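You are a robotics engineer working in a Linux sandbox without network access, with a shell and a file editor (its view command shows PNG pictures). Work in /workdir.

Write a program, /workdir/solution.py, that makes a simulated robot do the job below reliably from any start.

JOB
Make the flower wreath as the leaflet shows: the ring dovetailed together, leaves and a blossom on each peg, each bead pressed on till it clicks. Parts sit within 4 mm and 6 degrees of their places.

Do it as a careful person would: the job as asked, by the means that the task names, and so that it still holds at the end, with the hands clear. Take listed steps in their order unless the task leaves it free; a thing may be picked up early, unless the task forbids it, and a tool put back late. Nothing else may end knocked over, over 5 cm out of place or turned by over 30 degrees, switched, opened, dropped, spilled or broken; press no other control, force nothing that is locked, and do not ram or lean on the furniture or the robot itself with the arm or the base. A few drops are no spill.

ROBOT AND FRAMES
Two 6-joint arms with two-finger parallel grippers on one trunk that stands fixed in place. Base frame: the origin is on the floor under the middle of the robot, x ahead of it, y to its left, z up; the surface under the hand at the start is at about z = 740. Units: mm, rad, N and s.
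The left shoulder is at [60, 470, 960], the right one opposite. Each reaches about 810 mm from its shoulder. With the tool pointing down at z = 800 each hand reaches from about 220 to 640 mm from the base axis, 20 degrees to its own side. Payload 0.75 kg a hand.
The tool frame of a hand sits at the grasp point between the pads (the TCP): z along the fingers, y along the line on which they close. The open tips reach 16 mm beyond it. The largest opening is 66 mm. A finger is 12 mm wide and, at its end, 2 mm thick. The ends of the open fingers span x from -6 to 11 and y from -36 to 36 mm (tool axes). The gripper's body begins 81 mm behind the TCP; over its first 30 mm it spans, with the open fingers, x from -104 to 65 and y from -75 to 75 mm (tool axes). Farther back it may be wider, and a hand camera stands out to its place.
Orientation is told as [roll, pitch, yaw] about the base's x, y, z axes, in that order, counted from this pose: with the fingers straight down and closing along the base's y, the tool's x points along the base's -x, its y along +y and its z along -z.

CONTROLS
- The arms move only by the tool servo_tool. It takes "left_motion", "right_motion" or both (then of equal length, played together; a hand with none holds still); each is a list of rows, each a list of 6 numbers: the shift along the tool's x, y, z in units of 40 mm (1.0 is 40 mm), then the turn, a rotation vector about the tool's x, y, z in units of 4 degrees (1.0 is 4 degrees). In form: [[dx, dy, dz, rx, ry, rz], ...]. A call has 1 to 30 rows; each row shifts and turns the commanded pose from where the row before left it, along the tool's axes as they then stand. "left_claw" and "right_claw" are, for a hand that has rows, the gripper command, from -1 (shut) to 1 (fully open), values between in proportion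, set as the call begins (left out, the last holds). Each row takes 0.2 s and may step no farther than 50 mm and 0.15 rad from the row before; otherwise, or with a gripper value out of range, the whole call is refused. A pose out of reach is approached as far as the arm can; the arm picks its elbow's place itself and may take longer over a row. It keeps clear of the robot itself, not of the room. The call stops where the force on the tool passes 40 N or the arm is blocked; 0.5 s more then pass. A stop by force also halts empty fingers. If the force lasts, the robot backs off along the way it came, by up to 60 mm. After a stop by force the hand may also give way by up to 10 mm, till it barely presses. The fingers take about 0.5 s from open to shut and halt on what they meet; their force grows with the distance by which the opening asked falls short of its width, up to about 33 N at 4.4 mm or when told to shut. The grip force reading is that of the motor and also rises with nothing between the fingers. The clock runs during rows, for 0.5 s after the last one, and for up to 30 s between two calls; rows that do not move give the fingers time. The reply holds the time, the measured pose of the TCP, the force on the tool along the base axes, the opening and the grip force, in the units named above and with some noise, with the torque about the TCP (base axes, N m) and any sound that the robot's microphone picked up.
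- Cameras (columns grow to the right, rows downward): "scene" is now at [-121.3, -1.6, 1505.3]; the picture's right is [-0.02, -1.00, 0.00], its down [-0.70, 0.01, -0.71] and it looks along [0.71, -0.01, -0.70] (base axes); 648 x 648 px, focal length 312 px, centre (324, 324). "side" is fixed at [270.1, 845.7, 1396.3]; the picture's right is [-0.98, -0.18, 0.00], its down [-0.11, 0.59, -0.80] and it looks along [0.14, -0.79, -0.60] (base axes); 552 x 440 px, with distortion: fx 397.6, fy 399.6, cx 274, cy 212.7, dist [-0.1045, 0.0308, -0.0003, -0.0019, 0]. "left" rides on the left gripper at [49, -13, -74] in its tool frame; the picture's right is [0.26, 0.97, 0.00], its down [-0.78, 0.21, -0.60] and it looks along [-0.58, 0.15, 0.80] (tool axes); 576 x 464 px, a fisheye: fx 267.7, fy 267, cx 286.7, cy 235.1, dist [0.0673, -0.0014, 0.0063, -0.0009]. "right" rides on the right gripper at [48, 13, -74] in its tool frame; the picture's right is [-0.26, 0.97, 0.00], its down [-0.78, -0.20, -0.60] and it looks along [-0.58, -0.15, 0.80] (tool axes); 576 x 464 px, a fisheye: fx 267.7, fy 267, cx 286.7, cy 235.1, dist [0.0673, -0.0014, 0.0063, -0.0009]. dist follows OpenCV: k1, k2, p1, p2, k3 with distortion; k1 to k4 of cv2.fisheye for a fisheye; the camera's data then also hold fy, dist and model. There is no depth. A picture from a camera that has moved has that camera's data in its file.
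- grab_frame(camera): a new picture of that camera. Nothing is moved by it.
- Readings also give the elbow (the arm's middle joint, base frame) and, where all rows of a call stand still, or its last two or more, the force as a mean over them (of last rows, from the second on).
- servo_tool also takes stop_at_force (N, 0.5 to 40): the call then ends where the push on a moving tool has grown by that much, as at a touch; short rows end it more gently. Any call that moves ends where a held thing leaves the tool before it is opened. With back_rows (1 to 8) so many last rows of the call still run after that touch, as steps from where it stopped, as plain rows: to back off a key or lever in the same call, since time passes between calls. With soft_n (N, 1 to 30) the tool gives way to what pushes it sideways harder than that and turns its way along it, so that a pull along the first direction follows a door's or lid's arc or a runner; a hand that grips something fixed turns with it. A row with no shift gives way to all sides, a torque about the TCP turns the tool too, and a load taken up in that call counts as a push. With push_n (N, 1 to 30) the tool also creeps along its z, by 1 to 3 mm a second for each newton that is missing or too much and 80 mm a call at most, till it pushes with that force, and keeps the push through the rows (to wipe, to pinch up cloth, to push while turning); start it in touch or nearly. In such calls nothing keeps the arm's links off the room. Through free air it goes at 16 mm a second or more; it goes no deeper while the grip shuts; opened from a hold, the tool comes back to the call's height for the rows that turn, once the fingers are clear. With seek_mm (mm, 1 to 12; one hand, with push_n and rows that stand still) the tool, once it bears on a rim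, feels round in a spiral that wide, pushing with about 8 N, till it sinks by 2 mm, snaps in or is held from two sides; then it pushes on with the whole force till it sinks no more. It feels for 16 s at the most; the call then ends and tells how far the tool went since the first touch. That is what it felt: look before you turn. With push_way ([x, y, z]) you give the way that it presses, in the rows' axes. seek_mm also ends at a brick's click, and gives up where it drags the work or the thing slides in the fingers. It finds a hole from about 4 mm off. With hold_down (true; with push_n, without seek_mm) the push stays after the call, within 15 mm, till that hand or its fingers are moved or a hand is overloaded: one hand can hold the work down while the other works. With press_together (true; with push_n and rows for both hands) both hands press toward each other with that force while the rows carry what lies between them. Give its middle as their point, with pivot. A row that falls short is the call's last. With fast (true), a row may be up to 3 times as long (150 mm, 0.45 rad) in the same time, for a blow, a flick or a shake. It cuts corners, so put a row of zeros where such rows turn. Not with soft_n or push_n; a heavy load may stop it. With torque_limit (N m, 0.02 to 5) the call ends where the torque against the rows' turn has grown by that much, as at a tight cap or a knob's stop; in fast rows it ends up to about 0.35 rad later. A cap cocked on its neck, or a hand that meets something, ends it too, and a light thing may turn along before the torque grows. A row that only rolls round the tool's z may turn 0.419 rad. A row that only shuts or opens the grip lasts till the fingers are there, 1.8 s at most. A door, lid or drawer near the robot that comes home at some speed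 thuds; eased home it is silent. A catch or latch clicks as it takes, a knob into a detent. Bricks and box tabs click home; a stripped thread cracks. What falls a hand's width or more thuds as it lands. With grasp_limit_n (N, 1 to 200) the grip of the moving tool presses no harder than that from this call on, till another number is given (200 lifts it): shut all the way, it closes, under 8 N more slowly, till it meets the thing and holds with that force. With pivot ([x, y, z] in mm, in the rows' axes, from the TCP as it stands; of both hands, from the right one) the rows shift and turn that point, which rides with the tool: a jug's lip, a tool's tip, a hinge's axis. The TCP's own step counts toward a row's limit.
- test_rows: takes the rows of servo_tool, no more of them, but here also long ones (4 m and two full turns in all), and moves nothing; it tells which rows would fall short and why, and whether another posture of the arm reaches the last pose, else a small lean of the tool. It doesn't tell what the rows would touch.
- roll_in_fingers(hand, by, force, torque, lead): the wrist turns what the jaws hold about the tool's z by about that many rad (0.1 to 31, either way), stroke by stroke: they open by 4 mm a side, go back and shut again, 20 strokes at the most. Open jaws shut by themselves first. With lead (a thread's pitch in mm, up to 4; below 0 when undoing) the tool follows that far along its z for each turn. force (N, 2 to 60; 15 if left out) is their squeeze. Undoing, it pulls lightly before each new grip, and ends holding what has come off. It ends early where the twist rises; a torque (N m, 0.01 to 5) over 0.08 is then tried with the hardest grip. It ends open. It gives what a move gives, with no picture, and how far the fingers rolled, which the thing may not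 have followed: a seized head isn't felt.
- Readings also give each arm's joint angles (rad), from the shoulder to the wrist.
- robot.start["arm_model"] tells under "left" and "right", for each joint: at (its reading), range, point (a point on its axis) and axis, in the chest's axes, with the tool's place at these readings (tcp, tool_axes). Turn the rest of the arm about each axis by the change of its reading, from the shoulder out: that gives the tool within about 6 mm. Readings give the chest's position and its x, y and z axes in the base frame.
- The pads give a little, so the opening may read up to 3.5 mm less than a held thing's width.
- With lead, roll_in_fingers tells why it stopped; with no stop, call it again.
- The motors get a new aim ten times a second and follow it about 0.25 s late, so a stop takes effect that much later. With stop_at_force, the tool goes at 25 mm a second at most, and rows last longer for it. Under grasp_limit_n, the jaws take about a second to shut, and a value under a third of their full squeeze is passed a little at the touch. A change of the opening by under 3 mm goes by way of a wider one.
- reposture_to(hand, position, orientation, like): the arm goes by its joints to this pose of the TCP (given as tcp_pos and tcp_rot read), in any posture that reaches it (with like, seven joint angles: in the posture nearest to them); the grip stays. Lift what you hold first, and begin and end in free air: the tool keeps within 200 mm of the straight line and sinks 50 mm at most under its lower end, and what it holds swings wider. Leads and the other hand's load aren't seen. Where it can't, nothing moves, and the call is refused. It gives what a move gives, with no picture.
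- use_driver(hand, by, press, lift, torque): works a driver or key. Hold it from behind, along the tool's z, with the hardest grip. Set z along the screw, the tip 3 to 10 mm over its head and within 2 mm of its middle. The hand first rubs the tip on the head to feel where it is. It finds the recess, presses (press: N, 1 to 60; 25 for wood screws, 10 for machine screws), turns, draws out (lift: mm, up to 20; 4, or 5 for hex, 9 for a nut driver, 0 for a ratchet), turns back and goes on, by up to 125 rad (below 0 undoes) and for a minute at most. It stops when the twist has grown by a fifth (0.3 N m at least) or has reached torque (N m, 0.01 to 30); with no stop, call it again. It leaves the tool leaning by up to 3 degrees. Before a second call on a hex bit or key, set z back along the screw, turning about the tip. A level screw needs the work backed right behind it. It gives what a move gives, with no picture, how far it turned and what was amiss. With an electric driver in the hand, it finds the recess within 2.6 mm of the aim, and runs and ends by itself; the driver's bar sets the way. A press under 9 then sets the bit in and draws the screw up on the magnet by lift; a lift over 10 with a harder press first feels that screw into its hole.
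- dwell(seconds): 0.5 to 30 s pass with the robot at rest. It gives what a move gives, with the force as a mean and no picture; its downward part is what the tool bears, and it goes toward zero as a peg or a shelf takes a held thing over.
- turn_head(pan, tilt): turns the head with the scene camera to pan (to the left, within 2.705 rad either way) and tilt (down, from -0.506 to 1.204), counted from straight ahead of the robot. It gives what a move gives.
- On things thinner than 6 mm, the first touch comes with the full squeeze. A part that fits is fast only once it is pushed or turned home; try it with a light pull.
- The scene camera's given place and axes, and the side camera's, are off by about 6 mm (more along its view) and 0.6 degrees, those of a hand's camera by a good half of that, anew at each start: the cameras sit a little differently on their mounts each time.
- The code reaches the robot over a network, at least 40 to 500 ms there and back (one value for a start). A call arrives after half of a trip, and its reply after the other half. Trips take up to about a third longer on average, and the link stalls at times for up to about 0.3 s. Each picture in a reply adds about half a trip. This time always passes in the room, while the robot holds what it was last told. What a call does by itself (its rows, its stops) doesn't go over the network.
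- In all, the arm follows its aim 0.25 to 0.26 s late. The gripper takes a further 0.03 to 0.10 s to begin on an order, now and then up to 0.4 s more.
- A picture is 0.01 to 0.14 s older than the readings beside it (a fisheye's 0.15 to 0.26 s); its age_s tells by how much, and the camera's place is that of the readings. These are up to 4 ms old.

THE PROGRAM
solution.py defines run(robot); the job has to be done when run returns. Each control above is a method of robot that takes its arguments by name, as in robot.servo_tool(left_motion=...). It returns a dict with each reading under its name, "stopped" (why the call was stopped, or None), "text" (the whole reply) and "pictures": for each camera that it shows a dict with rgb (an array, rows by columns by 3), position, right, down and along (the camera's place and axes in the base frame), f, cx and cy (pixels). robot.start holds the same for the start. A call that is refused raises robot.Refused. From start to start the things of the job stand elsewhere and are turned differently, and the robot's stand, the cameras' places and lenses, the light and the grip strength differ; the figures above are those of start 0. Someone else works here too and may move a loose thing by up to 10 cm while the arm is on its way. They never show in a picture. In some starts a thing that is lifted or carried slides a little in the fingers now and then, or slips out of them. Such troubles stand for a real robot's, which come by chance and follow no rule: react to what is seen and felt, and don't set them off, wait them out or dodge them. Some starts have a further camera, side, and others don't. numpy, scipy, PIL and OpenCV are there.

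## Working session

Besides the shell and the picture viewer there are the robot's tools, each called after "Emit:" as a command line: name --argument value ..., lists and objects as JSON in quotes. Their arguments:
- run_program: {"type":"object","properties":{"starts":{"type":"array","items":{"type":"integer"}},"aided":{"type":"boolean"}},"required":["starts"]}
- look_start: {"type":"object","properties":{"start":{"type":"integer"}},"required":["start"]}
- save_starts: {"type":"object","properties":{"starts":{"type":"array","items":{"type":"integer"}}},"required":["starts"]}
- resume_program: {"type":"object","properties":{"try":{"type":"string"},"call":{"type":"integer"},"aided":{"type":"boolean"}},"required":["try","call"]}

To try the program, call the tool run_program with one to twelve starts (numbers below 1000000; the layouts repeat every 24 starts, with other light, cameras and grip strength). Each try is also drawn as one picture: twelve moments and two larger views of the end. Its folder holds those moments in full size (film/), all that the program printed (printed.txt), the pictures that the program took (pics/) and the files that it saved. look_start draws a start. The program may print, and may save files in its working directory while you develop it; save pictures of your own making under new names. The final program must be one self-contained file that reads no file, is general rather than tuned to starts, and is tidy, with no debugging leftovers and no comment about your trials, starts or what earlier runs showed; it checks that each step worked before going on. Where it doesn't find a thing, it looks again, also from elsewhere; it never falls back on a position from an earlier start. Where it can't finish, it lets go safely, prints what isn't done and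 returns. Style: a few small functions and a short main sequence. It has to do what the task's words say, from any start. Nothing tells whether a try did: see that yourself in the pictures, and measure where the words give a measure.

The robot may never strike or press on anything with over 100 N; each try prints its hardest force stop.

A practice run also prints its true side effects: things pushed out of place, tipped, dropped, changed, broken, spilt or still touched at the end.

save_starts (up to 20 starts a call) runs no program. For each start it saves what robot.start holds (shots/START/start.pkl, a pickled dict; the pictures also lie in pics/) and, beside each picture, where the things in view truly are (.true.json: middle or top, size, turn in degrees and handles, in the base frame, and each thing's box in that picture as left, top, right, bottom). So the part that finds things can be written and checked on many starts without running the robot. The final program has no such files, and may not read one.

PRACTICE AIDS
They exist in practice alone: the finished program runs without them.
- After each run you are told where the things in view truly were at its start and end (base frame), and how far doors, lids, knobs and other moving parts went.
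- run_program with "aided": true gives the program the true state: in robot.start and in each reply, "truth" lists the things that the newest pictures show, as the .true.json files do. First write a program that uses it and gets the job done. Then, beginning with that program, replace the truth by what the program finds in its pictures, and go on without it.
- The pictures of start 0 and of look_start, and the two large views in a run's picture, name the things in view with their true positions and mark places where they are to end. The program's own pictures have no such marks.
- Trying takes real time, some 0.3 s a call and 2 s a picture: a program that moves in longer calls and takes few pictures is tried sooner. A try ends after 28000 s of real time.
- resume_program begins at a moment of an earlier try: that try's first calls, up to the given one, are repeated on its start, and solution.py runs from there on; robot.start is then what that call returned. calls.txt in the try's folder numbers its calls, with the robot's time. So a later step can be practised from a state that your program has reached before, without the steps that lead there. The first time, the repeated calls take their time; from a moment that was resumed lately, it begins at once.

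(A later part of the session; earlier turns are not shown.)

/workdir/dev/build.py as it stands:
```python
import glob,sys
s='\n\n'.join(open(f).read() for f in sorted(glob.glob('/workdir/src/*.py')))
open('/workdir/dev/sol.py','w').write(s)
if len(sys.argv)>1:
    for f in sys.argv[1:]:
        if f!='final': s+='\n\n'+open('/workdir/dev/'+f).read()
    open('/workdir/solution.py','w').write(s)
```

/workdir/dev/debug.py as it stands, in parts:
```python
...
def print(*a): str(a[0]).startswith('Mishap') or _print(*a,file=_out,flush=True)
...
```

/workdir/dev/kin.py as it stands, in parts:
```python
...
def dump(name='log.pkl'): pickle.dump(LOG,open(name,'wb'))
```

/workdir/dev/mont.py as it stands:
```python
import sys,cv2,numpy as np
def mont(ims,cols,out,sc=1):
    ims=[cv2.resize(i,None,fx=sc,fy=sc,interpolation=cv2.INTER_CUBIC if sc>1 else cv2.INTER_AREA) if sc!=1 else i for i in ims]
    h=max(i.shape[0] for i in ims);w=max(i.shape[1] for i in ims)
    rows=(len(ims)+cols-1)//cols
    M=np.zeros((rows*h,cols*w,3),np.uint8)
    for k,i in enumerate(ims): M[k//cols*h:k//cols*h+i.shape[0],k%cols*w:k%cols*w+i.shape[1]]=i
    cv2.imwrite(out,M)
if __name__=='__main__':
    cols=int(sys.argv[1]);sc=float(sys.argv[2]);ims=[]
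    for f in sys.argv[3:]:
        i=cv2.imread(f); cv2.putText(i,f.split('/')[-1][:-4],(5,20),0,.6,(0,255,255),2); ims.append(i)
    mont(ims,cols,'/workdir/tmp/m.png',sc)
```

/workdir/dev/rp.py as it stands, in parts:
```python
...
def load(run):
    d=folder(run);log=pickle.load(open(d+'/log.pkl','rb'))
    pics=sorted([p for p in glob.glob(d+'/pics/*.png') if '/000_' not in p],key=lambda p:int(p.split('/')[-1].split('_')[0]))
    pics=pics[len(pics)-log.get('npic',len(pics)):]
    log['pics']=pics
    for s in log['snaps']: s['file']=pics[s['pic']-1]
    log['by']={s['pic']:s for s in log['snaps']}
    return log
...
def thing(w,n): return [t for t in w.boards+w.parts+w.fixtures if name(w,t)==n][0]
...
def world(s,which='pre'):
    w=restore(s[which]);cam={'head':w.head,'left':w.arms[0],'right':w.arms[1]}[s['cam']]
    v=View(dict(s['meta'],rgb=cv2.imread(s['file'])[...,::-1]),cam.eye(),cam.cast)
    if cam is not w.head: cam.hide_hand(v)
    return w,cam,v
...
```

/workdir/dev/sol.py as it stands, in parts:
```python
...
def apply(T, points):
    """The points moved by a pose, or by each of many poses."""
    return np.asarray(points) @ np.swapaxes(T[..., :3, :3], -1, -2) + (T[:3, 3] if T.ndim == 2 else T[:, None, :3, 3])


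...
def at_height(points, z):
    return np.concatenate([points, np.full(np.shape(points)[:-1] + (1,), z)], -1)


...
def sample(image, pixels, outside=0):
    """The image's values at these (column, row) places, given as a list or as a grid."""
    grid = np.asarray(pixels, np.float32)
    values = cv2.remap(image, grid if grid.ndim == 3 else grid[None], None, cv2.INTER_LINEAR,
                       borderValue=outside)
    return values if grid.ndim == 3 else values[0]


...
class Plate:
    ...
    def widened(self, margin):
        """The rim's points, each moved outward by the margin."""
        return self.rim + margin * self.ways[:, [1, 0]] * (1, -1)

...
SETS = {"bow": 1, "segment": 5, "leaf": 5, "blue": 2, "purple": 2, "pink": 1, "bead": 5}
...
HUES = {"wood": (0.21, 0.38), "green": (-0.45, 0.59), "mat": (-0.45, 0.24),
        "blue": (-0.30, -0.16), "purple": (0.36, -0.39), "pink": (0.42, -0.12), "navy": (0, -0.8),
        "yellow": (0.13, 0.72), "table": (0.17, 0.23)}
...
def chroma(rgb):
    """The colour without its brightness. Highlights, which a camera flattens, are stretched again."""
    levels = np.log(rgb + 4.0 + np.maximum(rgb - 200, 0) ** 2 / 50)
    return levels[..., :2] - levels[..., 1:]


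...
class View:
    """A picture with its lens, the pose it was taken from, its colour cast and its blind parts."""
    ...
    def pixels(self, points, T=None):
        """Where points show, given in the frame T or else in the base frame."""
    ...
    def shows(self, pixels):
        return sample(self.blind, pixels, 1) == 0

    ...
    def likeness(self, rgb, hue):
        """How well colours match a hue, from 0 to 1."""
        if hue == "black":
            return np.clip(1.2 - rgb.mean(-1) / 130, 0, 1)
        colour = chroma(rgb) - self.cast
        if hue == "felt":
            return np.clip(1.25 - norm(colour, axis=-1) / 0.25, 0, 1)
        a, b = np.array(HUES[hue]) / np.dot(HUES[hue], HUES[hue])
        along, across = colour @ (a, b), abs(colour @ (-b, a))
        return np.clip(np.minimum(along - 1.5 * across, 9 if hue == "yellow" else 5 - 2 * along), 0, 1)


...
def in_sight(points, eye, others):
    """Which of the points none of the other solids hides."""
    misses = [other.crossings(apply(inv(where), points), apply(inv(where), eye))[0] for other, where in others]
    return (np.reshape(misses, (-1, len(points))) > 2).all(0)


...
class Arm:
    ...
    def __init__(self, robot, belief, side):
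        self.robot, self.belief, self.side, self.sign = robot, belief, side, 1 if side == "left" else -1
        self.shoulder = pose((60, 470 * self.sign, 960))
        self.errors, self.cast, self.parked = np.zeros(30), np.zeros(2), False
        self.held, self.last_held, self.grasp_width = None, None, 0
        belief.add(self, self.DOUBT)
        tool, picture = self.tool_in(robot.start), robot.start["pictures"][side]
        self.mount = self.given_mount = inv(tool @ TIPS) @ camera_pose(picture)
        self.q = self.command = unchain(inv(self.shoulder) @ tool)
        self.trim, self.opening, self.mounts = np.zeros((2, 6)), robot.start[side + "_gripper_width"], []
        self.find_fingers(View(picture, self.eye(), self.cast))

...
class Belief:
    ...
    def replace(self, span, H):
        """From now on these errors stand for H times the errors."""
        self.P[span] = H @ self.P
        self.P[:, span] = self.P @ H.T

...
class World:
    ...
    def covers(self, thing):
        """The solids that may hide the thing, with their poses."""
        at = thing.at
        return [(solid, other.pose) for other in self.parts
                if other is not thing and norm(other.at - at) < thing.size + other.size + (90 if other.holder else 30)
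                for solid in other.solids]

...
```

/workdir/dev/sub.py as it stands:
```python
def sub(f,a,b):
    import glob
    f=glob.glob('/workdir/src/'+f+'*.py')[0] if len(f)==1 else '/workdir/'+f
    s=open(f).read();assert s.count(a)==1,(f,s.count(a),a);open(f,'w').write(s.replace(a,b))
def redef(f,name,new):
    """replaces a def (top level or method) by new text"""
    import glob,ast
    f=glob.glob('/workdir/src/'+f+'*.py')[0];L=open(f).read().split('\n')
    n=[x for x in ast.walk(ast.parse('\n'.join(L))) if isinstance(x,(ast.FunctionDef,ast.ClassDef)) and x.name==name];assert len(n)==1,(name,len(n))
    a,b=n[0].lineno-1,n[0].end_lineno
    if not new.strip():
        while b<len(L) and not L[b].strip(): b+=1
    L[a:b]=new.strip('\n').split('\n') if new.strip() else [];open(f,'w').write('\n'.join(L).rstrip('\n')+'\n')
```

View /workdir/tmp/m.png

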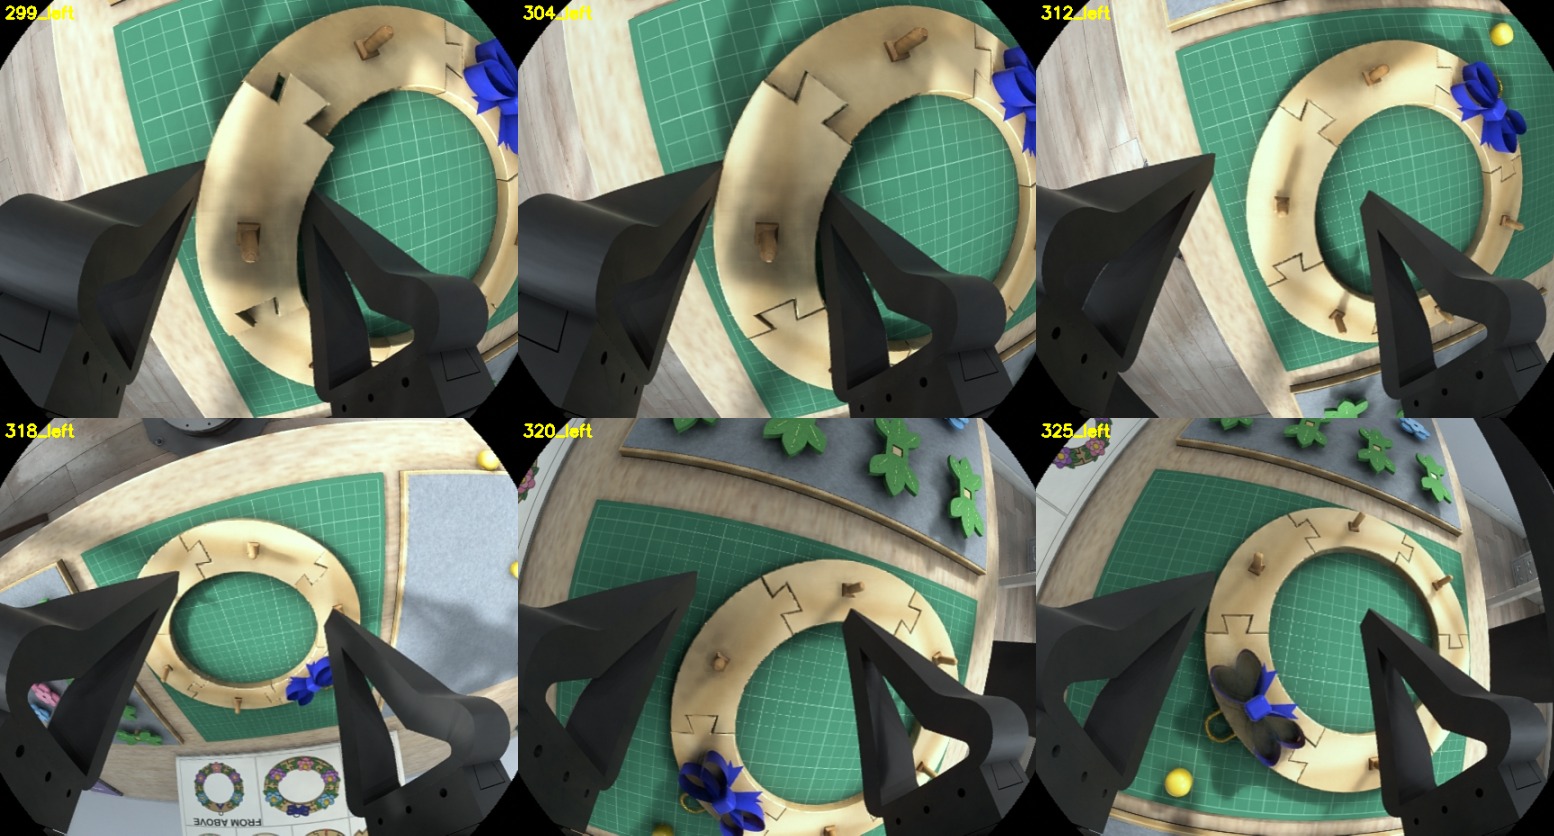

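```bash
cd /workdir && cat dev/rp.py; cat > dev/t1.py <<'E'
import sys; sys.path.insert(0,'/workdir/dev')
import cv2,numpy as np
from sol import *
im=cv2.imread('/workdir/runs/026_start73/pics/312_left.png')[...,::-1].astype(float)
for name,pts in dict(wood=[(255,200),(250,220),(255,260),(270,290),(300,200),(305,160),(330,90),(400,70),(285,180),(300,330),(530,200)],table=[(170,200),(200,330),(160,60),(350,35)],mat=[(220,150),(400,200),(450,180)],felt=[(220,8),(450,425)]).items():
  for x,y in pts:
    c=im[y-1:y+2,x-1:x+2].mean((0,1));print(name,c.round(),chroma(c).round(2))
E
python3 dev/build.py; python3 dev/t1.py; rm -f tmp/m.png && python3 dev/mont.py 3 0.9 runs/026_start82/pics/{038,044,048,060,067,072}_left.png
```

```text
"""replay helpers: load(run) ; world(snap,'pre'|'post') -> (world, camera, view)"""
from sol import *
import pickle,glob,zlib,sys,time
np.set_printoptions(precision=2,suppress=True,linewidth=200)
def f(T): return '(%.1f %.1f %.1f y%.1f t%.1f)'%(*T[:3,3],np.degrees(yaw_of(T)),np.degrees(tilt_of(T)))
def s6(s): return '[%.2f %.2f %.2f|%.2f %.2f %.2f]'%(*s[:3],*np.degrees(s[3:]))
def folder(run):
    a,b=run.split('_') if '_' in run else (None,run)
    return sorted(glob.glob('/workdir/runs/%s_start%s'%('%03d'%int(a) if a else '*',b)))[-1]
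def load(run):
    d=folder(run);log=pickle.load(open(d+'/log.pkl','rb'))
    pics=sorted([p for p in glob.glob(d+'/pics/*.png') if '/000_' not in p],key=lambda p:int(p.split('/')[-1].split('_')[0]))
    pics=pics[len(pics)-log.get('npic',len(pics)):]
    log['pics']=pics
    for s in log['snaps']: s['file']=pics[s['pic']-1]
    log['by']={s['pic']:s for s in log['snaps']}
    return log
def name(w,t): return t.kind[:2]+str(w.of_kind(t.kind).index(t))
def thing(w,n): return [t for t in w.boards+w.parts+w.fixtures if name(w,t)==n][0]
def restore(st):
    w=World.__new__(World);w.robot=None;w.wreath={};w.lost=set();w.belief=Belief();w.boards,w.parts,w.fixtures=[],[],[]
    if st['P']:
        P=np.frombuffer(zlib.decompress(st['P'])).reshape(st['n'],st['n']);w.belief.P=P+np.triu(P,1).T
    cams=[]
    for cls,d in zip((Head,Arm,Arm),st['cams']):
        c=cls.__new__(cls);c.__dict__.update({k:(v.copy() if hasattr(v,'copy') else v) for k,v in d.items()});c.belief=w.belief;c.held=c.last_held=None;cams.append(c);w.belief.nodes.append(c)
    w.head,w.arms=cams[0],cams[1:];w.middle=st['middle']
    for kind,T,holder,span,g,*more in st['things']:
        t=Thing(kind,T.copy());getattr(w,g).append(t)
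        if more: t.__dict__.update(more[0])
        if span is not None: t.span=span;w.belief.nodes.append(t)
        if holder: t.holder=w.arms[holder=='right'];t.holder.held=t
    for k,v in st.get('extra',{}).items(): setattr(w,k,{a:thing(w,b) for a,b in v.items()})
    return w
def world(s,which='pre'):
    w=restore(s[which]);cam={'head':w.head,'left':w.arms[0],'right':w.arms[1]}[s['cam']]
    v=View(dict(s['meta'],rgb=cv2.imread(s['file'])[...,::-1]),cam.eye(),cam.cast)
    if cam is not w.head: cam.hide_hand(v)
    return w,cam,v
def draw(w,v,sc=1,crop=None,plain=False,label=''):
    im=np.uint8(v.rgb[...,::-1]);x0,y0=0,0
    if crop: x0,y0,x1,y1=crop;im=im[y0:y1,x0:x1]
    im=cv2.resize(im,None,fx=sc,fy=sc,interpolation=cv2.INTER_CUBIC)
    for t in [] if plain else w.boards+w.parts+w.fixtures:
        T=t.pose
        if (inv(v.T)@T)[2,3]<0: continue
        for so in t.solids:
            p=so.edges(lambda p:v.pixels(p,T),apply(inv(T),v.T[:3,3]))[0]
            if not len(p): continue
            px=v.pixels(p,T)
            for q,ok in zip(px,v.shows(px)):
                c=((q-(x0,y0)+.5)*sc-.5).round().astype(int)
                if ok and 0<=c[0]<im.shape[1] and 0<=c[1]<im.shape[0]: im[c[1]:c[1]+1+(sc>1.4),c[0]:c[0]+1+(sc>1.4)]=(0,0,255) if so.hue else (255,255,0)
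        c=(v.pixels(t.at[None])[0]-(x0,y0))*sc
        if abs(c).max()<3000: cv2.putText(im,name(w,t),(int(c[0])+12,int(c[1])-12),0,.4,(255,255,255),1)
    cv2.putText(im,label,(5,18),0,.6,(0,255,255),2)
    return im
def refilter(log,first,last):
    """runs the filter anew over snaps first..last (no handling in between)"""
    w=restore(log['by'][first]['pre'])
    for n in range(first,last+1):
        if n not in log['by']: continue
        s=log['by'][n];w0,c0,v=world(s);c=([w.head]+w.arms)[([w0.head]+w0.arms).index(c0)]
        c.mount,c.opening,c.cast=c0.mount,c0.opening,c0.cast;c.note(c.shoulder@chain(c0.q));v.T=c.eye()
        seen=w.study(c,v,[thing(w,a) for a in s['wanted']])
        yield n,w,c,v,seen
wood [239. 253. 218.] [-0.13  0.31]
wood [240. 253. 220.] [-0.13  0.31]
wood [241. 249. 208.] [-0.07  0.34]
wood [204. 182. 134.] [0.11 0.3 ]
wood [225. 211. 166.] [0.11 0.24]
wood [227. 215. 171.] [0.1  0.24]
wood [171. 149. 107.] [0.13 0.32]
wood [185. 158. 111.] [0.15 0.34]
wood [177. 155. 109.] [0.13 0.34]
wood [209. 184. 133.] [0.13 0.32]
wood [181. 159. 113.] [0.13 0.33]
table [50. 49. 41.] [0.01 0.15]
table [222. 207. 176.] [0.11 0.16]
table [ 87. 163. 131.] [-0.61  0.21]
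table [51. 97. 78.] [-0.61  0.21]
mat [ 94. 169. 137.] [-0.57  0.21]
mat [ 80. 158. 126.] [-0.65  0.22]
mat [ 89. 162. 132.] [-0.58  0.2 ]
felt [214. 188. 130.] [0.15 0.36]
felt [31. 31. 31.] [-0.03  0.02]
```

View /workdir/tmp/m.png

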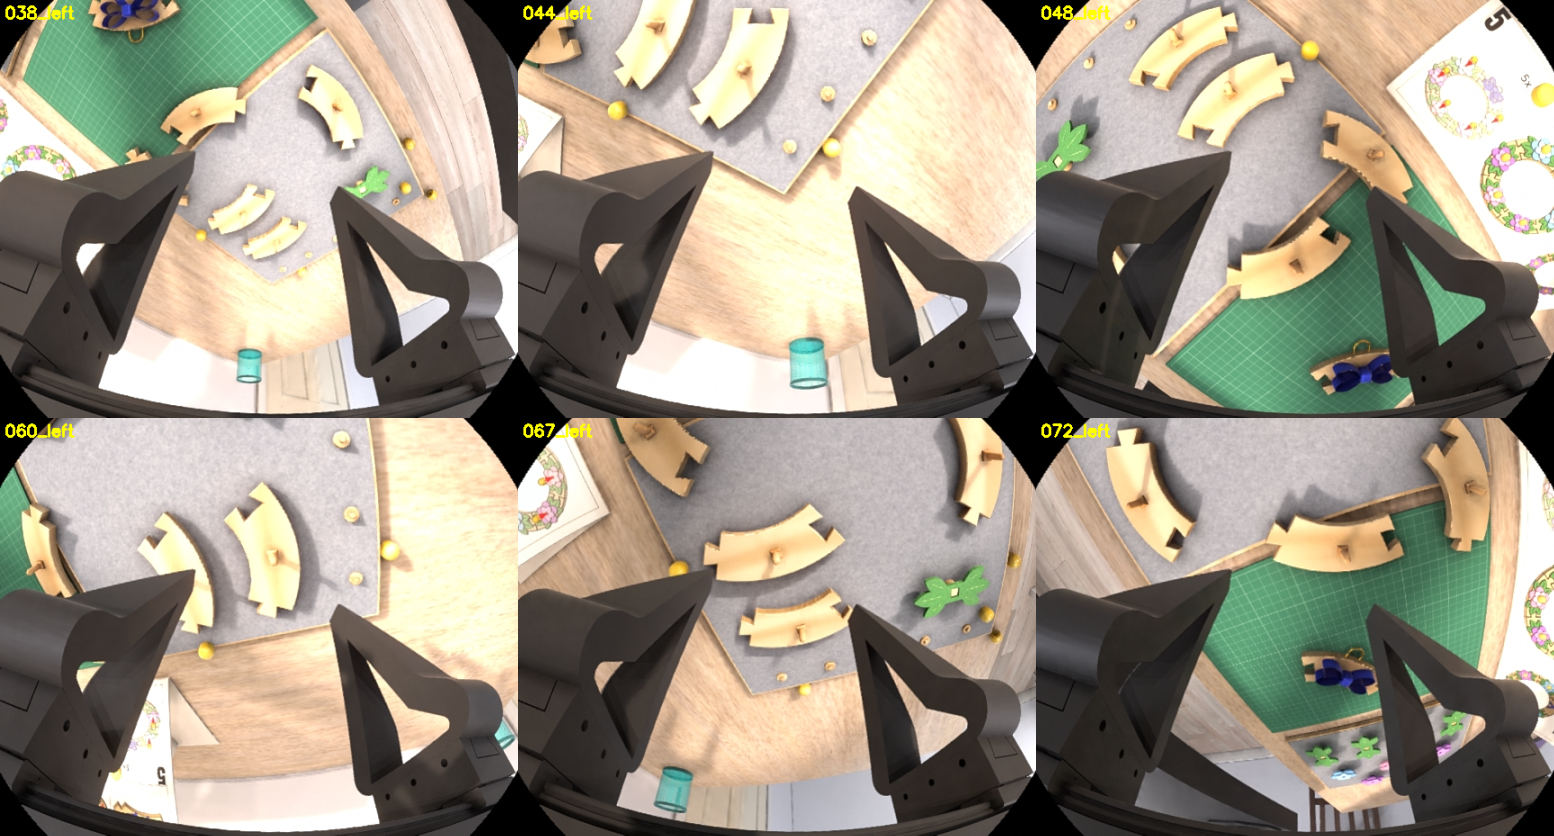

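```bash
cd /workdir && cat > dev/t_hue.py <<'E'
import sys; sys.path.insert(0,'/workdir/dev')
from rp import *
data=[]
for d in sorted(glob.glob('/workdir/runs/02[0145]_start*/log.pkl')):
    run=d.split('/')[-2].replace('_start','_');log=load(run)
    for s in log['snaps'][:14]+log['snaps'][14::5]:
        try: w,c,v=world(s,'post')
        except Exception as e: print(run,e);break
        for n in s['seen']:
            try:t=thing(w,n)
            except: continue
            if t.kind in('bow','bead') or t.kind not in SETS: continue
            so=t.solids[0];pts=apply(t.pose,at_height(so.widened(-3),so.high));px=v.pixels(pts)
            ok=v.shows(px)&in_sight(pts,v.T[:3,3],w.covers(t))
            if ok.sum()>10 and norm(t.at-v.T[:3,3])<280: data.append((run,s['cam'],s['pic'],n,so.hue,sample(v.rgb,px[ok]),v.cast.copy()))
pickle.dump(data,open('/workdir/tmp/hue.pkl','wb'))
E
time python3 dev/t_hue.py; cat > dev/t1.py <<'E'
import sys; sys.path.insert(0,'/workdir/dev')
from rp import *
data=pickle.load(open('/workdir/tmp/hue.pkl','rb'))
class V: pass
G=collections.defaultdict(list)
for run,cam,pic,n,hue,rgb,cast in data:
    v=V();v.cast=cast;l=View.likeness(v,rgb,hue);G[hue,run,cam].append((np.c_[rgb,l,chroma(rgb)-cast],pic,n))
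for hue in('wood','green','blue','purple','pink'):
    rows=[]
    for (h,run,cam),L in G.items():
        if h!=hue: continue
        A=np.vstack([a for a,_,_ in L]);bad=A[:,3]<.35
        worst=max(L,key=lambda x:(x[0][:,3]<.35).mean())
        rows.append((bad.mean(),run,cam,np.median(A[bad],0) if bad.any() else 0,np.median(A,0),worst[1:],(worst[0][:,3]<.35).mean()))
    print(hue,len(rows),'mean bad',np.mean([r[0] for r in rows]))
    for r in sorted(rows,key=lambda r:-r[0])[:10 if hue=='wood' else 4]: print('  %.2f'%r[0],*r[1:6],'%.2f'%r[6])
E
python3 dev/t1.py
```

```text
wood 95 mean bad 0.012468439552141233
  0.14 020_7 right [ 94.31 134.04  89.95   0.    -0.39   0.56] [208.49 173.82 129.19   0.75   0.21   0.34] (152, 'se4') 0.80
  0.10 025_43 right [254.79 251.11 198.44   0.02  -0.03   0.39] [241.71 197.47 138.32   0.75   0.19   0.34] (52, 'se1') 0.47
  0.09 020_2 right [ 96.57 141.48  84.44   0.    -0.4    0.57] [186.59 154.39 112.46   0.79   0.2    0.33] (137, 'se0') 0.63
  0.07 020_2 left [ 77.93 109.49  75.22   0.    -0.41   0.56] [185.99 150.   109.75   0.82   0.19   0.33] (152, 'se0') 0.69
  0.03 020_5 right [44.18 49.04 48.23  0.    0.02 -0.58] [215.64 180.5  138.27   0.76   0.18   0.31] (62, 'se0') 0.09
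  0.03 020_0 right [63.82 73.16 55.66  0.   -0.23  0.38] [158.94 124.43  88.72   0.85   0.18   0.34] (287, 'se0') 0.67
  0.02 020_9 right [70.57 95.97 72.32  0.   -0.38  0.31] [212.96 169.12 122.12   0.78   0.22   0.33] (112, 'se0') 0.52
  0.02 021_12 right [254.82 254.53 216.49   0.3    0.04   0.42] [224.62 194.95 155.26   0.76   0.21   0.33] (46, 'se3') 0.39
  0.02 021_13 right [207.87 198.19 149.59   0.26   0.05   0.23] [192.79 155.57 106.19   0.76   0.17   0.31] (7, 'se0') 0.11
  0.02 021_19 right [80.81 69.3  69.39  0.    0.14  0.08] [188.05 146.94 103.16   0.78   0.18   0.32] (212, 'se0') 0.21
green 96 mean bad 0.014804859754042068
  0.05 021_19 left [110.06 108.25  74.7    0.    -0.04   0.36] [ 73.44 111.04  61.92   0.97  -0.45   0.58] (197, 'le0') 0.37
  0.03 021_14 left [110.8  117.97  83.64   0.05  -0.05   0.42] [ 72.09 115.33  68.5    0.98  -0.46   0.59] (207, 'le3') 0.08
  0.03 020_9 right [139.71 136.03  92.68   0.     0.06   0.35] [ 92.97 142.03  78.72   0.98  -0.45   0.59] (112, 'le3') 0.48
  0.03 025_39 left [118.12 124.75  79.56   0.1   -0.07   0.49] [ 79.03 122.34  68.94   0.95  -0.44   0.6 ] (133, 'le0') 0.12
blue 83 mean bad 0.0052569749296626075
  0.07 021_23 right [163.05 201.98 249.85   0.24  -0.2   -0.28] [122.63 176.36 236.28   0.88  -0.34  -0.27] (3, 'bl0') 0.09
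  0.05 021_19 left [ 90.82 131.53 106.21   0.    -0.4    0.11] [ 85.09 116.5  142.38   1.    -0.35  -0.2 ] (248, 'bl1') 0.25
  0.04 024_23 right [163.38 202.84 249.85   0.27  -0.2   -0.26] [118.37 170.61 227.76   0.96  -0.34  -0.23] (3, 'bl0') 0.09
  0.04 021_15 right [157.98 206.15 248.66   0.3   -0.2   -0.25] [121.62 181.16 238.08   0.79  -0.32  -0.26] (3, 'bl0') 0.07
purple 83 mean bad 0.0009386398396494188
  0.03 021_19 left [65.77 84.75 62.09  0.   -0.26  0.28] [141.27  84.18 144.61   1.     0.48  -0.54] (197, 'pu0') 0.29
  0.02 021_12 left [55.02 53.08 54.09  0.    0.05  0.05] [147.47  92.19 167.93   1.     0.48  -0.52] (156, 'pu0') 0.13
  0.02 025_45 left [116.24  95.23  54.     0.     0.24   0.62] [131.    81.45 146.52   1.     0.49  -0.53] (156, 'pu1') 0.13
  0.00 025_47 left [34.55 31.06 30.05  0.    0.13  0.1 ] [148.78  90.85 162.06   1.     0.51  -0.49] (177, 'pu1') 0.08
pink 81 mean bad 0.0010226845456005748
  0.03 025_43 right [254.39 223.31 243.69   0.24   0.24  -0.18] [193.94 104.   122.12   1.     0.58  -0.17] (132, 'pi0') 0.27
  0.03 021_19 left [108.83  87.24  80.16   0.     0.13   0.14] [168.37  90.94 110.04   1.     0.57  -0.19] (197, 'pi0') 0.18
  0.00 024_2 left [74.47 24.18 37.03  0.17  1.   -0.33] [227.03 130.28 160.78   1.     0.6   -0.16] (183, 'pi0') 0.03
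  0.00 025_43 left [197.36 149.66 157.2    0.32   0.18  -0.09] [226.71 140.69 157.67   1.     0.54  -0.15] (147, 'pi0') 0.01
real	1m7.593s
user	0m58.406s
sys	0m1.552s
```

```bash
cd /workdir && cp -r src tmp/src25 && cat > dev/e1.py <<'E'
from sub import *
sub('c','''        along, across = colour @ (a, b), abs(colour @ (-b, a))
        return np.clip(np.minimum(along - 1.5 * across, 9 if hue == "yellow" else 5 - 2 * along), 0, 1)''',
'''        along, across = colour @ (a, b), colour @ (-b, a)
        if hue == "wood":
            across = np.minimum(across, abs(across) * np.interp(rgb[..., :2].mean(-1), (200, 230), (1, 0)))
        return np.clip(np.minimum(along - 1.5 * abs(across), 9 if hue == "yellow" else 5 - 2 * along), 0, 1)''')
sub('c','"""How well colours match a hue, from 0 to 1."""','"""How well colours match a hue, from 0 to 1. In glaring light a camera cuts off the red of wood."""')
sub('c','"blue": (-0.30, -0.16)','"blue": (-0.29, -0.19)')
E
python3 dev/e1.py && python3 dev/build.py && cat > dev/t2.py <<'E'
import sys; sys.path.insert(0,'/workdir/dev')
from rp import *
from mont import mont
class V: pass
ims=[]
for f_,felt in (('026_start82/pics/044_left',(310,90)),('026_start82/pics/060_left',(200,50)),('026_start73/pics/318_left',(520,180))):
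    rgb=np.float32(cv2.imread('/workdir/runs/'+f_+'.png')[...,::-1]);v=V();x,y=felt;v.cast=np.median(chroma(rgb[y-10:y+10,x-10:x+10]),(0,1));print(v.cast)
    a,b=np.array(HUES['wood'])/np.dot(HUES['wood'],HUES['wood']);c=chroma(rgb)-v.cast
    old=np.clip(c@(a,b)-1.5*abs(c@(-b,a)),0,1);new=View.likeness(v,rgb,'wood');ye=View.likeness(v,rgb,'yellow')
    ims+=[cv2.cvtColor(np.uint8(255*i),cv2.COLOR_GRAY2BGR)[:330] for i in(old,new,ye)]
mont(ims,3,'/workdir/tmp/m.png',.8)
E
rm -f tmp/m.png; python3 dev/t2.py; python3 dev/t1.py | grep -A3 "^wood\|^blue"
```

```text
[0.09 0.01]
[ 0.07 -0.01]
[-0.09 -0.09]
wood 95 mean bad 0.011053173225567276
  0.14 020_7 right [ 94.31 134.04  89.95   0.    -0.39   0.56] [208.49 173.82 129.19   0.75   0.21   0.34] (152, 'se4') 0.80
  0.09 020_2 right [ 96.57 141.48  84.44   0.    -0.4    0.57] [186.59 154.39 112.46   0.79   0.2    0.33] (137, 'se0') 0.63
  0.07 020_2 left [ 77.93 109.49  75.22   0.    -0.41   0.56] [185.99 150.   109.75   0.82   0.19   0.33] (152, 'se0') 0.69
--
blue 83 mean bad 0.004093478625452678
  0.07 021_19 left [ 97.04 137.38 122.49   0.    -0.38   0.08] [ 85.09 116.5  142.38   1.    -0.35  -0.2 ] (248, 'bl1') 0.26
  0.05 025_43 right [226.07 254.32 255.     0.1   -0.29  -0.02] [121.58 157.06 181.14   1.    -0.35  -0.2 ] (3, 'bl0') 0.28
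  0.03 021_12 right [199.62 246.51 255.     0.    -0.32   0.02] [130.04 185.34 235.43   0.97  -0.32  -0.22] (131, 'bl0') 0.25
```

View /workdir/tmp/m.png

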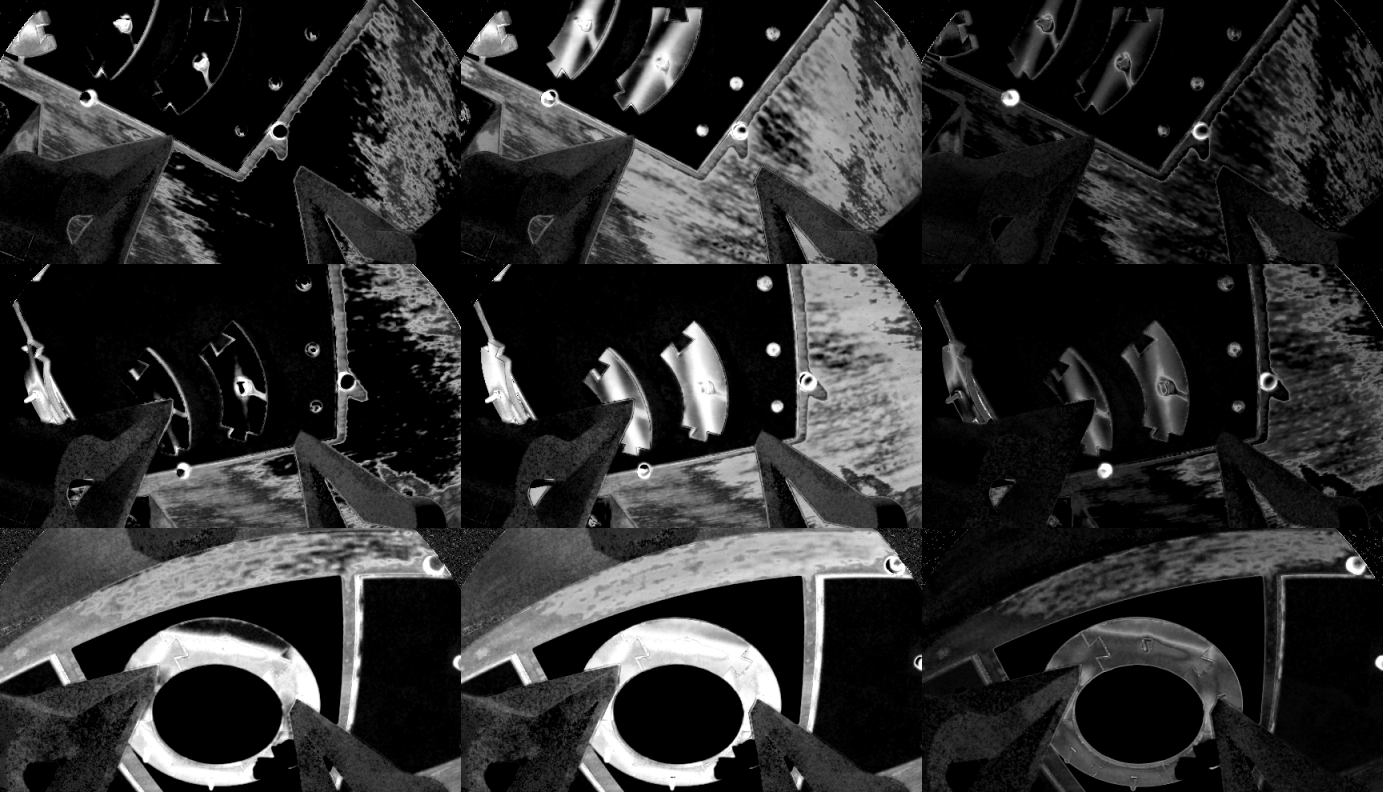

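```bash
cd /workdir && sed -n '95,161p' src/b_parts.py; cat > dev/e1.py <<'E'
from sub import *
redef('c','likeness','''
    def likeness(self, rgb, hue):
        """How well colours match a hue, from 0 to 1. Glare cuts off the strongest channel and bleaches wood."""
        if hue == "black":
            return np.clip(1.2 - rgb.mean(-1) / 130, 0, 1)
        colour = chroma(rgb) - self.cast
        if hue == "felt":
            return np.clip(1.25 - norm(colour, axis=-1) / 0.25, 0, 1)
        a, b = np.array(HUES[hue]) / np.dot(HUES[hue], HUES[hue])
        along, across = colour @ (a, b), colour @ (-b, a) * np.sign(b)
        if hue in ("wood", "blue", "pink"):
            across -= across.clip(0) * np.interp(rgb[..., 1], (190, 220), (0, 1))
        if hue == "wood":
            along += np.interp(rgb[..., 1], (235, 250), (0, 0.45))
        return np.clip(np.minimum(along - 1.5 * abs(across), 9 if hue == "yellow" else 5 - 2 * along), 0, 1)
''')
E
python3 dev/e1.py && python3 dev/build.py; rm -f tmp/m.png; python3 dev/t2.py; python3 dev/t1.py | grep -A3 "^blue\|^pink"
```

```text
    """Five ellipses with these half axes, reaching out to the radius tip."""
    angle = radians(np.linspace(-36, 36, 15)[:-1])
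    middle = tip - long
    a, b = (np.cos(angle) / long) ** 2 + (np.sin(angle) / wide) ** 2, middle * np.cos(angle) / long ** 2
    radius = (b + np.sqrt(b * b - a * ((middle / long) ** 2 - 1))) / a
    return np.vstack([polar(radius, angle + turn + k * 2 * pi / 5) for k in range(5)])


RING = 95
TABLE, MAT, PEG_TOP = 740, 743, 30
BLOSSOM_ORDER = ("blue", "purple", "pink", "purple", "blue")
BOARD = Plate(segment_outline(), 0, 8.7, "wood")
RIBBON = Plate([(15, 28), (10, 34), (-9, 34), (-13, 27), (-13, -27), (-9, -34), (10, -34), (15, -28)], 9, 26)
BEAD = Lump(lathe([(7.3, -7), (7.75, -4.4), (8, -1.9), (8, 0.8), (7.6, 3.1), (6.8, 4.7), (5.6, 5.8), (3.8, 6.5),
                   (0.5, 6.9)]), "yellow")
SHAPES = {
    "mat": [Plate(oblong(340, 270), 2.5, 3, "mat")],
    "tray": [Plate(oblong(334, 294), 9.9, 10, "felt"), Plate(oblong(340, 300), 0, 9.5)],
    "foot": [Plate(oblong(40, 420), 0, 0, "felt")],
    "leaflet": [Plate(oblong(300, 430), 0, 2)],
    "bow": [BOARD, RIBBON, Plate(oblong(16, 20) + (30, 0), 3, 6)],
    "segment": [BOARD, Plate(disc(2.9), 14, PEG_TOP), Plate(oblong(8, 8), 9, 14)],
    "leaf": [Plate(leaf_outline(), 0, 4, "green")],
    "bead": [BEAD],
    **{hue: [Plate(petal_outline(28, 13.6, 10.9, 0), 0, 3, hue),
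             Plate(petal_outline(19.15, 9.1, 7.3, pi / 5), 3, 6, hue)] for hue in set(BLOSSOM_ORDER)},
}
SETS = {"bow": 1, "segment": 5, "leaf": 5, "blue": 2, "purple": 2, "pink": 1, "bead": 5}
RESTING = {**dict.fromkeys(SETS, TABLE + 20), "mat": TABLE, "tray": TABLE, "bow": MAT, "segment": TABLE + 5,
           "bead": TABLE + 10}
SEATS = {**dict.fromkeys(BLOSSOM_ORDER, pose((0, 0, 14))), "bow": pose(), "segment": pose(),
         "leaf": pose((0, 0, 10), pi / 2 * UP), "bead": pose((0, 0, 27))}
PLACES = {**dict.fromkeys(SETS, (1, 2, 3, 4, 5)), "bow": (0,), "blue": (1, 5), "purple": (2, 4), "pink": (3,)}
PARTS_AREA, BOARDS_AREA = np.array([((250, -720), (800, 800)), ((380, -520), (580, 560))])
LAYERS = {**dict.fromkeys(BLOSSOM_ORDER, 2), "bow": 0, "segment": 0, "leaf": 1, "bead": 3}
BEAD_LIES = np.array([pose(), about("y", pi)] + [about("z", k * pi / 15) @ about("y", tilt)
                                                 for k in range(30) for tilt in radians([82, 115, 148])])
SYMMETRY = {"leaf": 2, "blue": 5, "purple": 5, "pink": 5}

# One finger, from the middle of its tip's inner edge: x toward the camera, y outward, z ahead.
TIP = np.array([(4.95, 0, 0), (-4.95, 0, 0), (4.95, 1.63, 0), (-10.35, 1.5, -15.55), (8.03, 8.67, -15.55),
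                (-8.35, 4.67, -15.55)])
FINGER = np.array([(5, 0, 0), (-5, 0, 0), (5, 1.7, 0), (-5, 1.7, 0), (16, 5, -55), (16, 27, -55), (-29, 7, -72),
                   (-29, 30, -72), (16, 7, -75), (16, 30, -75)])
KNUCKLE = np.array([(x, y, z) for x, z in ((17, -55), (23, -61), (25, -68), (21, -75), (-20, -100))
                    for y in (6, 28)])


def round_ring(angle):
    """From a segment's frame to the frame that much farther round the ring."""
    return pose((-RING, 0, 0), angle * UP) @ pose((RING, 0, 0))


def spins(kind):
    """The turns about its axis that leave a part as it was."""
    count = 12 if kind == "bead" else SYMMETRY.get(kind, 1)
    return np.array([about("z", 2 * pi * k / count) for k in range(count)])


def joint(way):
    """Two points in the dovetail toward the next (1) or the former (-1) segment."""
    return apply(round_ring(way * pi / 6), [(-8, -6, 0), (8, -6, 0)])


def bead_height(tilt):
    """How high a bead's middle lies when its axis leans that far."""
    return -apply(about("y", tilt), BEAD.points)[:, 2].min()
[0.09 0.01]
[ 0.07 -0.01]
[-0.09 -0.09]
blue 83 mean bad 0.001799751287238365
  0.07 021_19 left [ 97.04 137.38 122.49   0.    -0.38   0.08] [ 85.09 116.5  142.38   1.    -0.35  -0.2 ] (248, 'bl1') 0.26
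  0.03 024_16 left [131.12 154.12 168.69   0.32  -0.16  -0.06] [ 86.73 117.84 142.06   0.85  -0.3   -0.16] (123, 'bl1') 0.07
  0.02 025_39 left [150.98 160.53 161.15   0.15  -0.09   0.03] [105.94 148.86 183.23   0.84  -0.33  -0.16] (163, 'bl1') 0.06
--
pink 81 mean bad 0.0006396129374577413
  0.03 021_19 left [108.83  87.24  80.16   0.     0.13   0.14] [168.37  90.94 110.04   1.     0.57  -0.19] (197, 'pi0') 0.18
  0.00 024_2 left [74.47 24.18 37.03  0.17  1.   -0.33] [227.03 130.28 160.78   1.     0.6   -0.16] (183, 'pi0') 0.03
  0.00 025_43 left [197.36 149.66 157.2    0.32   0.18  -0.09] [226.71 140.69 157.67   1.     0.54  -0.15] (147, 'pi0') 0.01
```

View /workdir/tmp/m.png

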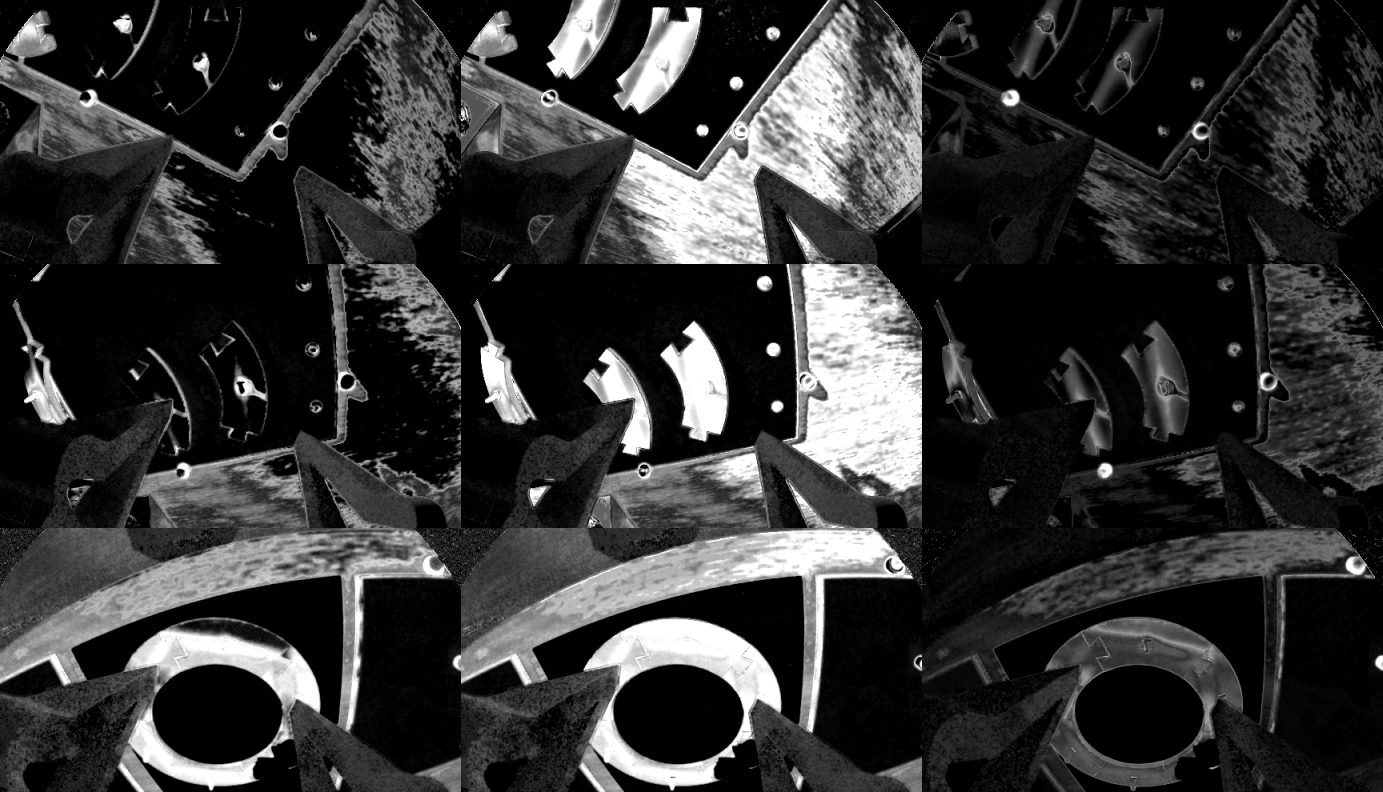

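```bash
cd /workdir && cat dev/t_gone.py; cat > dev/t3.py <<'E'
import sys; sys.path.insert(0,'/workdir/dev')
from rp import *
for d in sorted(glob.glob('/workdir/runs/02[145]_start*/log.pkl')):
    run=d.split('/')[-2].replace('_start','_');log=load(run);cur=None;out=[]
    for s in log['snaps']:
        h=[(k,hd) for k,T,hd,*_ in s['pre']['things'] if hd]
        if not h: cur=None;continue
        c=s['pre']['cams'][1+(h[0][1]=='right')]
        if cur is None: cur=[h[0][0],s['pic'],c['grasp_width'],[]];out.append(cur)
        cur[3].append(c['opening'])
    for k,p,w,o in out:
        if min(o)<w-5 and min(o)<.85*w or max(o)-min(o)>3: print(run,k,p,w,np.round(o,0)[:9])
E
python3 dev/t3.py
```

```text
from rp import *
for d in sorted(sum([glob.glob('/workdir/runs/%03d_start*'%int(r)) for r in sys.argv[1:]],[])):
    run=d.split('/')[-1].replace('start','');log=load(run);out={}
    for s in log['snaps']:
        w,c,v=world(s,'post');w.hide_leaflet(v);w.belief.P=np.zeros((s['post']['n'],)*2)
        if not any(name(w,t) not in s['seen'] and w.is_gone(t,c,v) for t in w.loose()): continue
        w,c,v=world(s);w.study(c,v,[thing(w,a) for a in s['wanted']])
        for t in w.lost:
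            key={'segment':'ring seg','bow':'bow seg','leaf':'leaf sp','bead':'xx'}.get(t.kind,'bloss')
            dist=min([norm(t.at[:2]-a['centre'][:2]) for a in s['truth'] if key in a['name']],default=-1)
            out.setdefault(name(w,t),[]).append('%d%s:%.0f'%(s['pic'],'w'*(name(w,t) in s['wanted']),dist))
    print(run,{k:' '.join(v[:4])+' n%d'%len(v) for k,v in out.items()},flush=True)Traceback (most recent call last):
  File "/workdir/dev/t3.py", line 9, in <module>
    if cur is None: cur=[h[0][0],s['pic'],c['grasp_width'],[]];out.append(cur)
                                          ~^^^^^^^^^^^^^^^
KeyError: 'grasp_width'
```

```bash
cd /workdir && sed -i 's/02\[145\]/02[45]/' dev/t3.py && python3 dev/t3.py
```

```text
024_13 purple 115 50 [49. 49. 49.  5.]
024_13 purple 123 50 [37. 37. 37.]
024_16 blue 109 50 [38. 38.]
024_16 blue 124 50 [39. 39. 39. 39. 39.]
024_16 blue 150 50 [38. 38. 38.]
024_18 blue 128 50 [37. 37. 37.]
024_2 blue 112 50 [37. 37. 37.]
024_2 purple 122 50 [37. 37. 37.]
024_2 purple 137 50 [38. 38. 38. 38.]
024_5 blue 98 50 [36. 36. 36.]
024_5 blue 129 50 [37. 37. 37.]
024_6 blue 94 50 [38. 38. 38.]
024_6 purple 104 50 [38. 38. 38.]
024_7 blue 133 50 [39. 39.]
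024_7 blue 141 50 [39. 39. 39.]
024_9 blue 105 50 [37. 37. 37.]
025_36 blue 100 50 [36. 36. 36.]
025_36 purple 111 50 [38. 38. 38.]
025_36 purple 129 50 [35. 35. 35.]
025_37 blue 106 50 [37. 37. 37.]
025_37 blue 131 50 [35. 35. 35. 35.]
025_38 blue 96 50 [36. 36. 36.]
025_39 blue 96 50 [38. 38. 38.]
025_40 blue 110 50 [38. 38. 38.]
025_40 blue 141 50 [38. 38. 38.]
025_40 blue 150 50 [39. 39. 39.]
025_40 blue 159 50 [38. 38. 38.]
025_41 blue 111 50 [37. 37. 37.]
025_41 purple 120 50 [37. 37. 37.]
025_41 blue 138 50 [34. 34.]
025_41 blue 143 50 [37. 37. 37.]
025_42 blue 108 50 [38. 38. 38.]
025_42 blue 132 50 [37. 37. 37. 37.]
025_43 blue 104 50 [39. 39. 39.]
025_43 purple 110 50 [36. 36. 36. 36. 35. 35.]
025_43 blue 131 50 [37. 37. 37.]
025_44 blue 112 50 [38. 38. 38.]
025_44 purple 118 50 [36. 36. 35.]
025_44 blue 136 50 [38. 38. 37.]
025_45 blue 97 50 [39. 39. 39.]
025_45 blue 121 50 [36. 36. 36.]
025_46 blue 101 50 [38. 38. 38.]
025_46 purple 109 50 [36. 35. 35.]
025_47 blue 114 50 [36. 36. 36. 36.]
025_47 purple 121 50 [36. 36. 36.]
025_47 blue 146 50 [35. 35. 35.]
```

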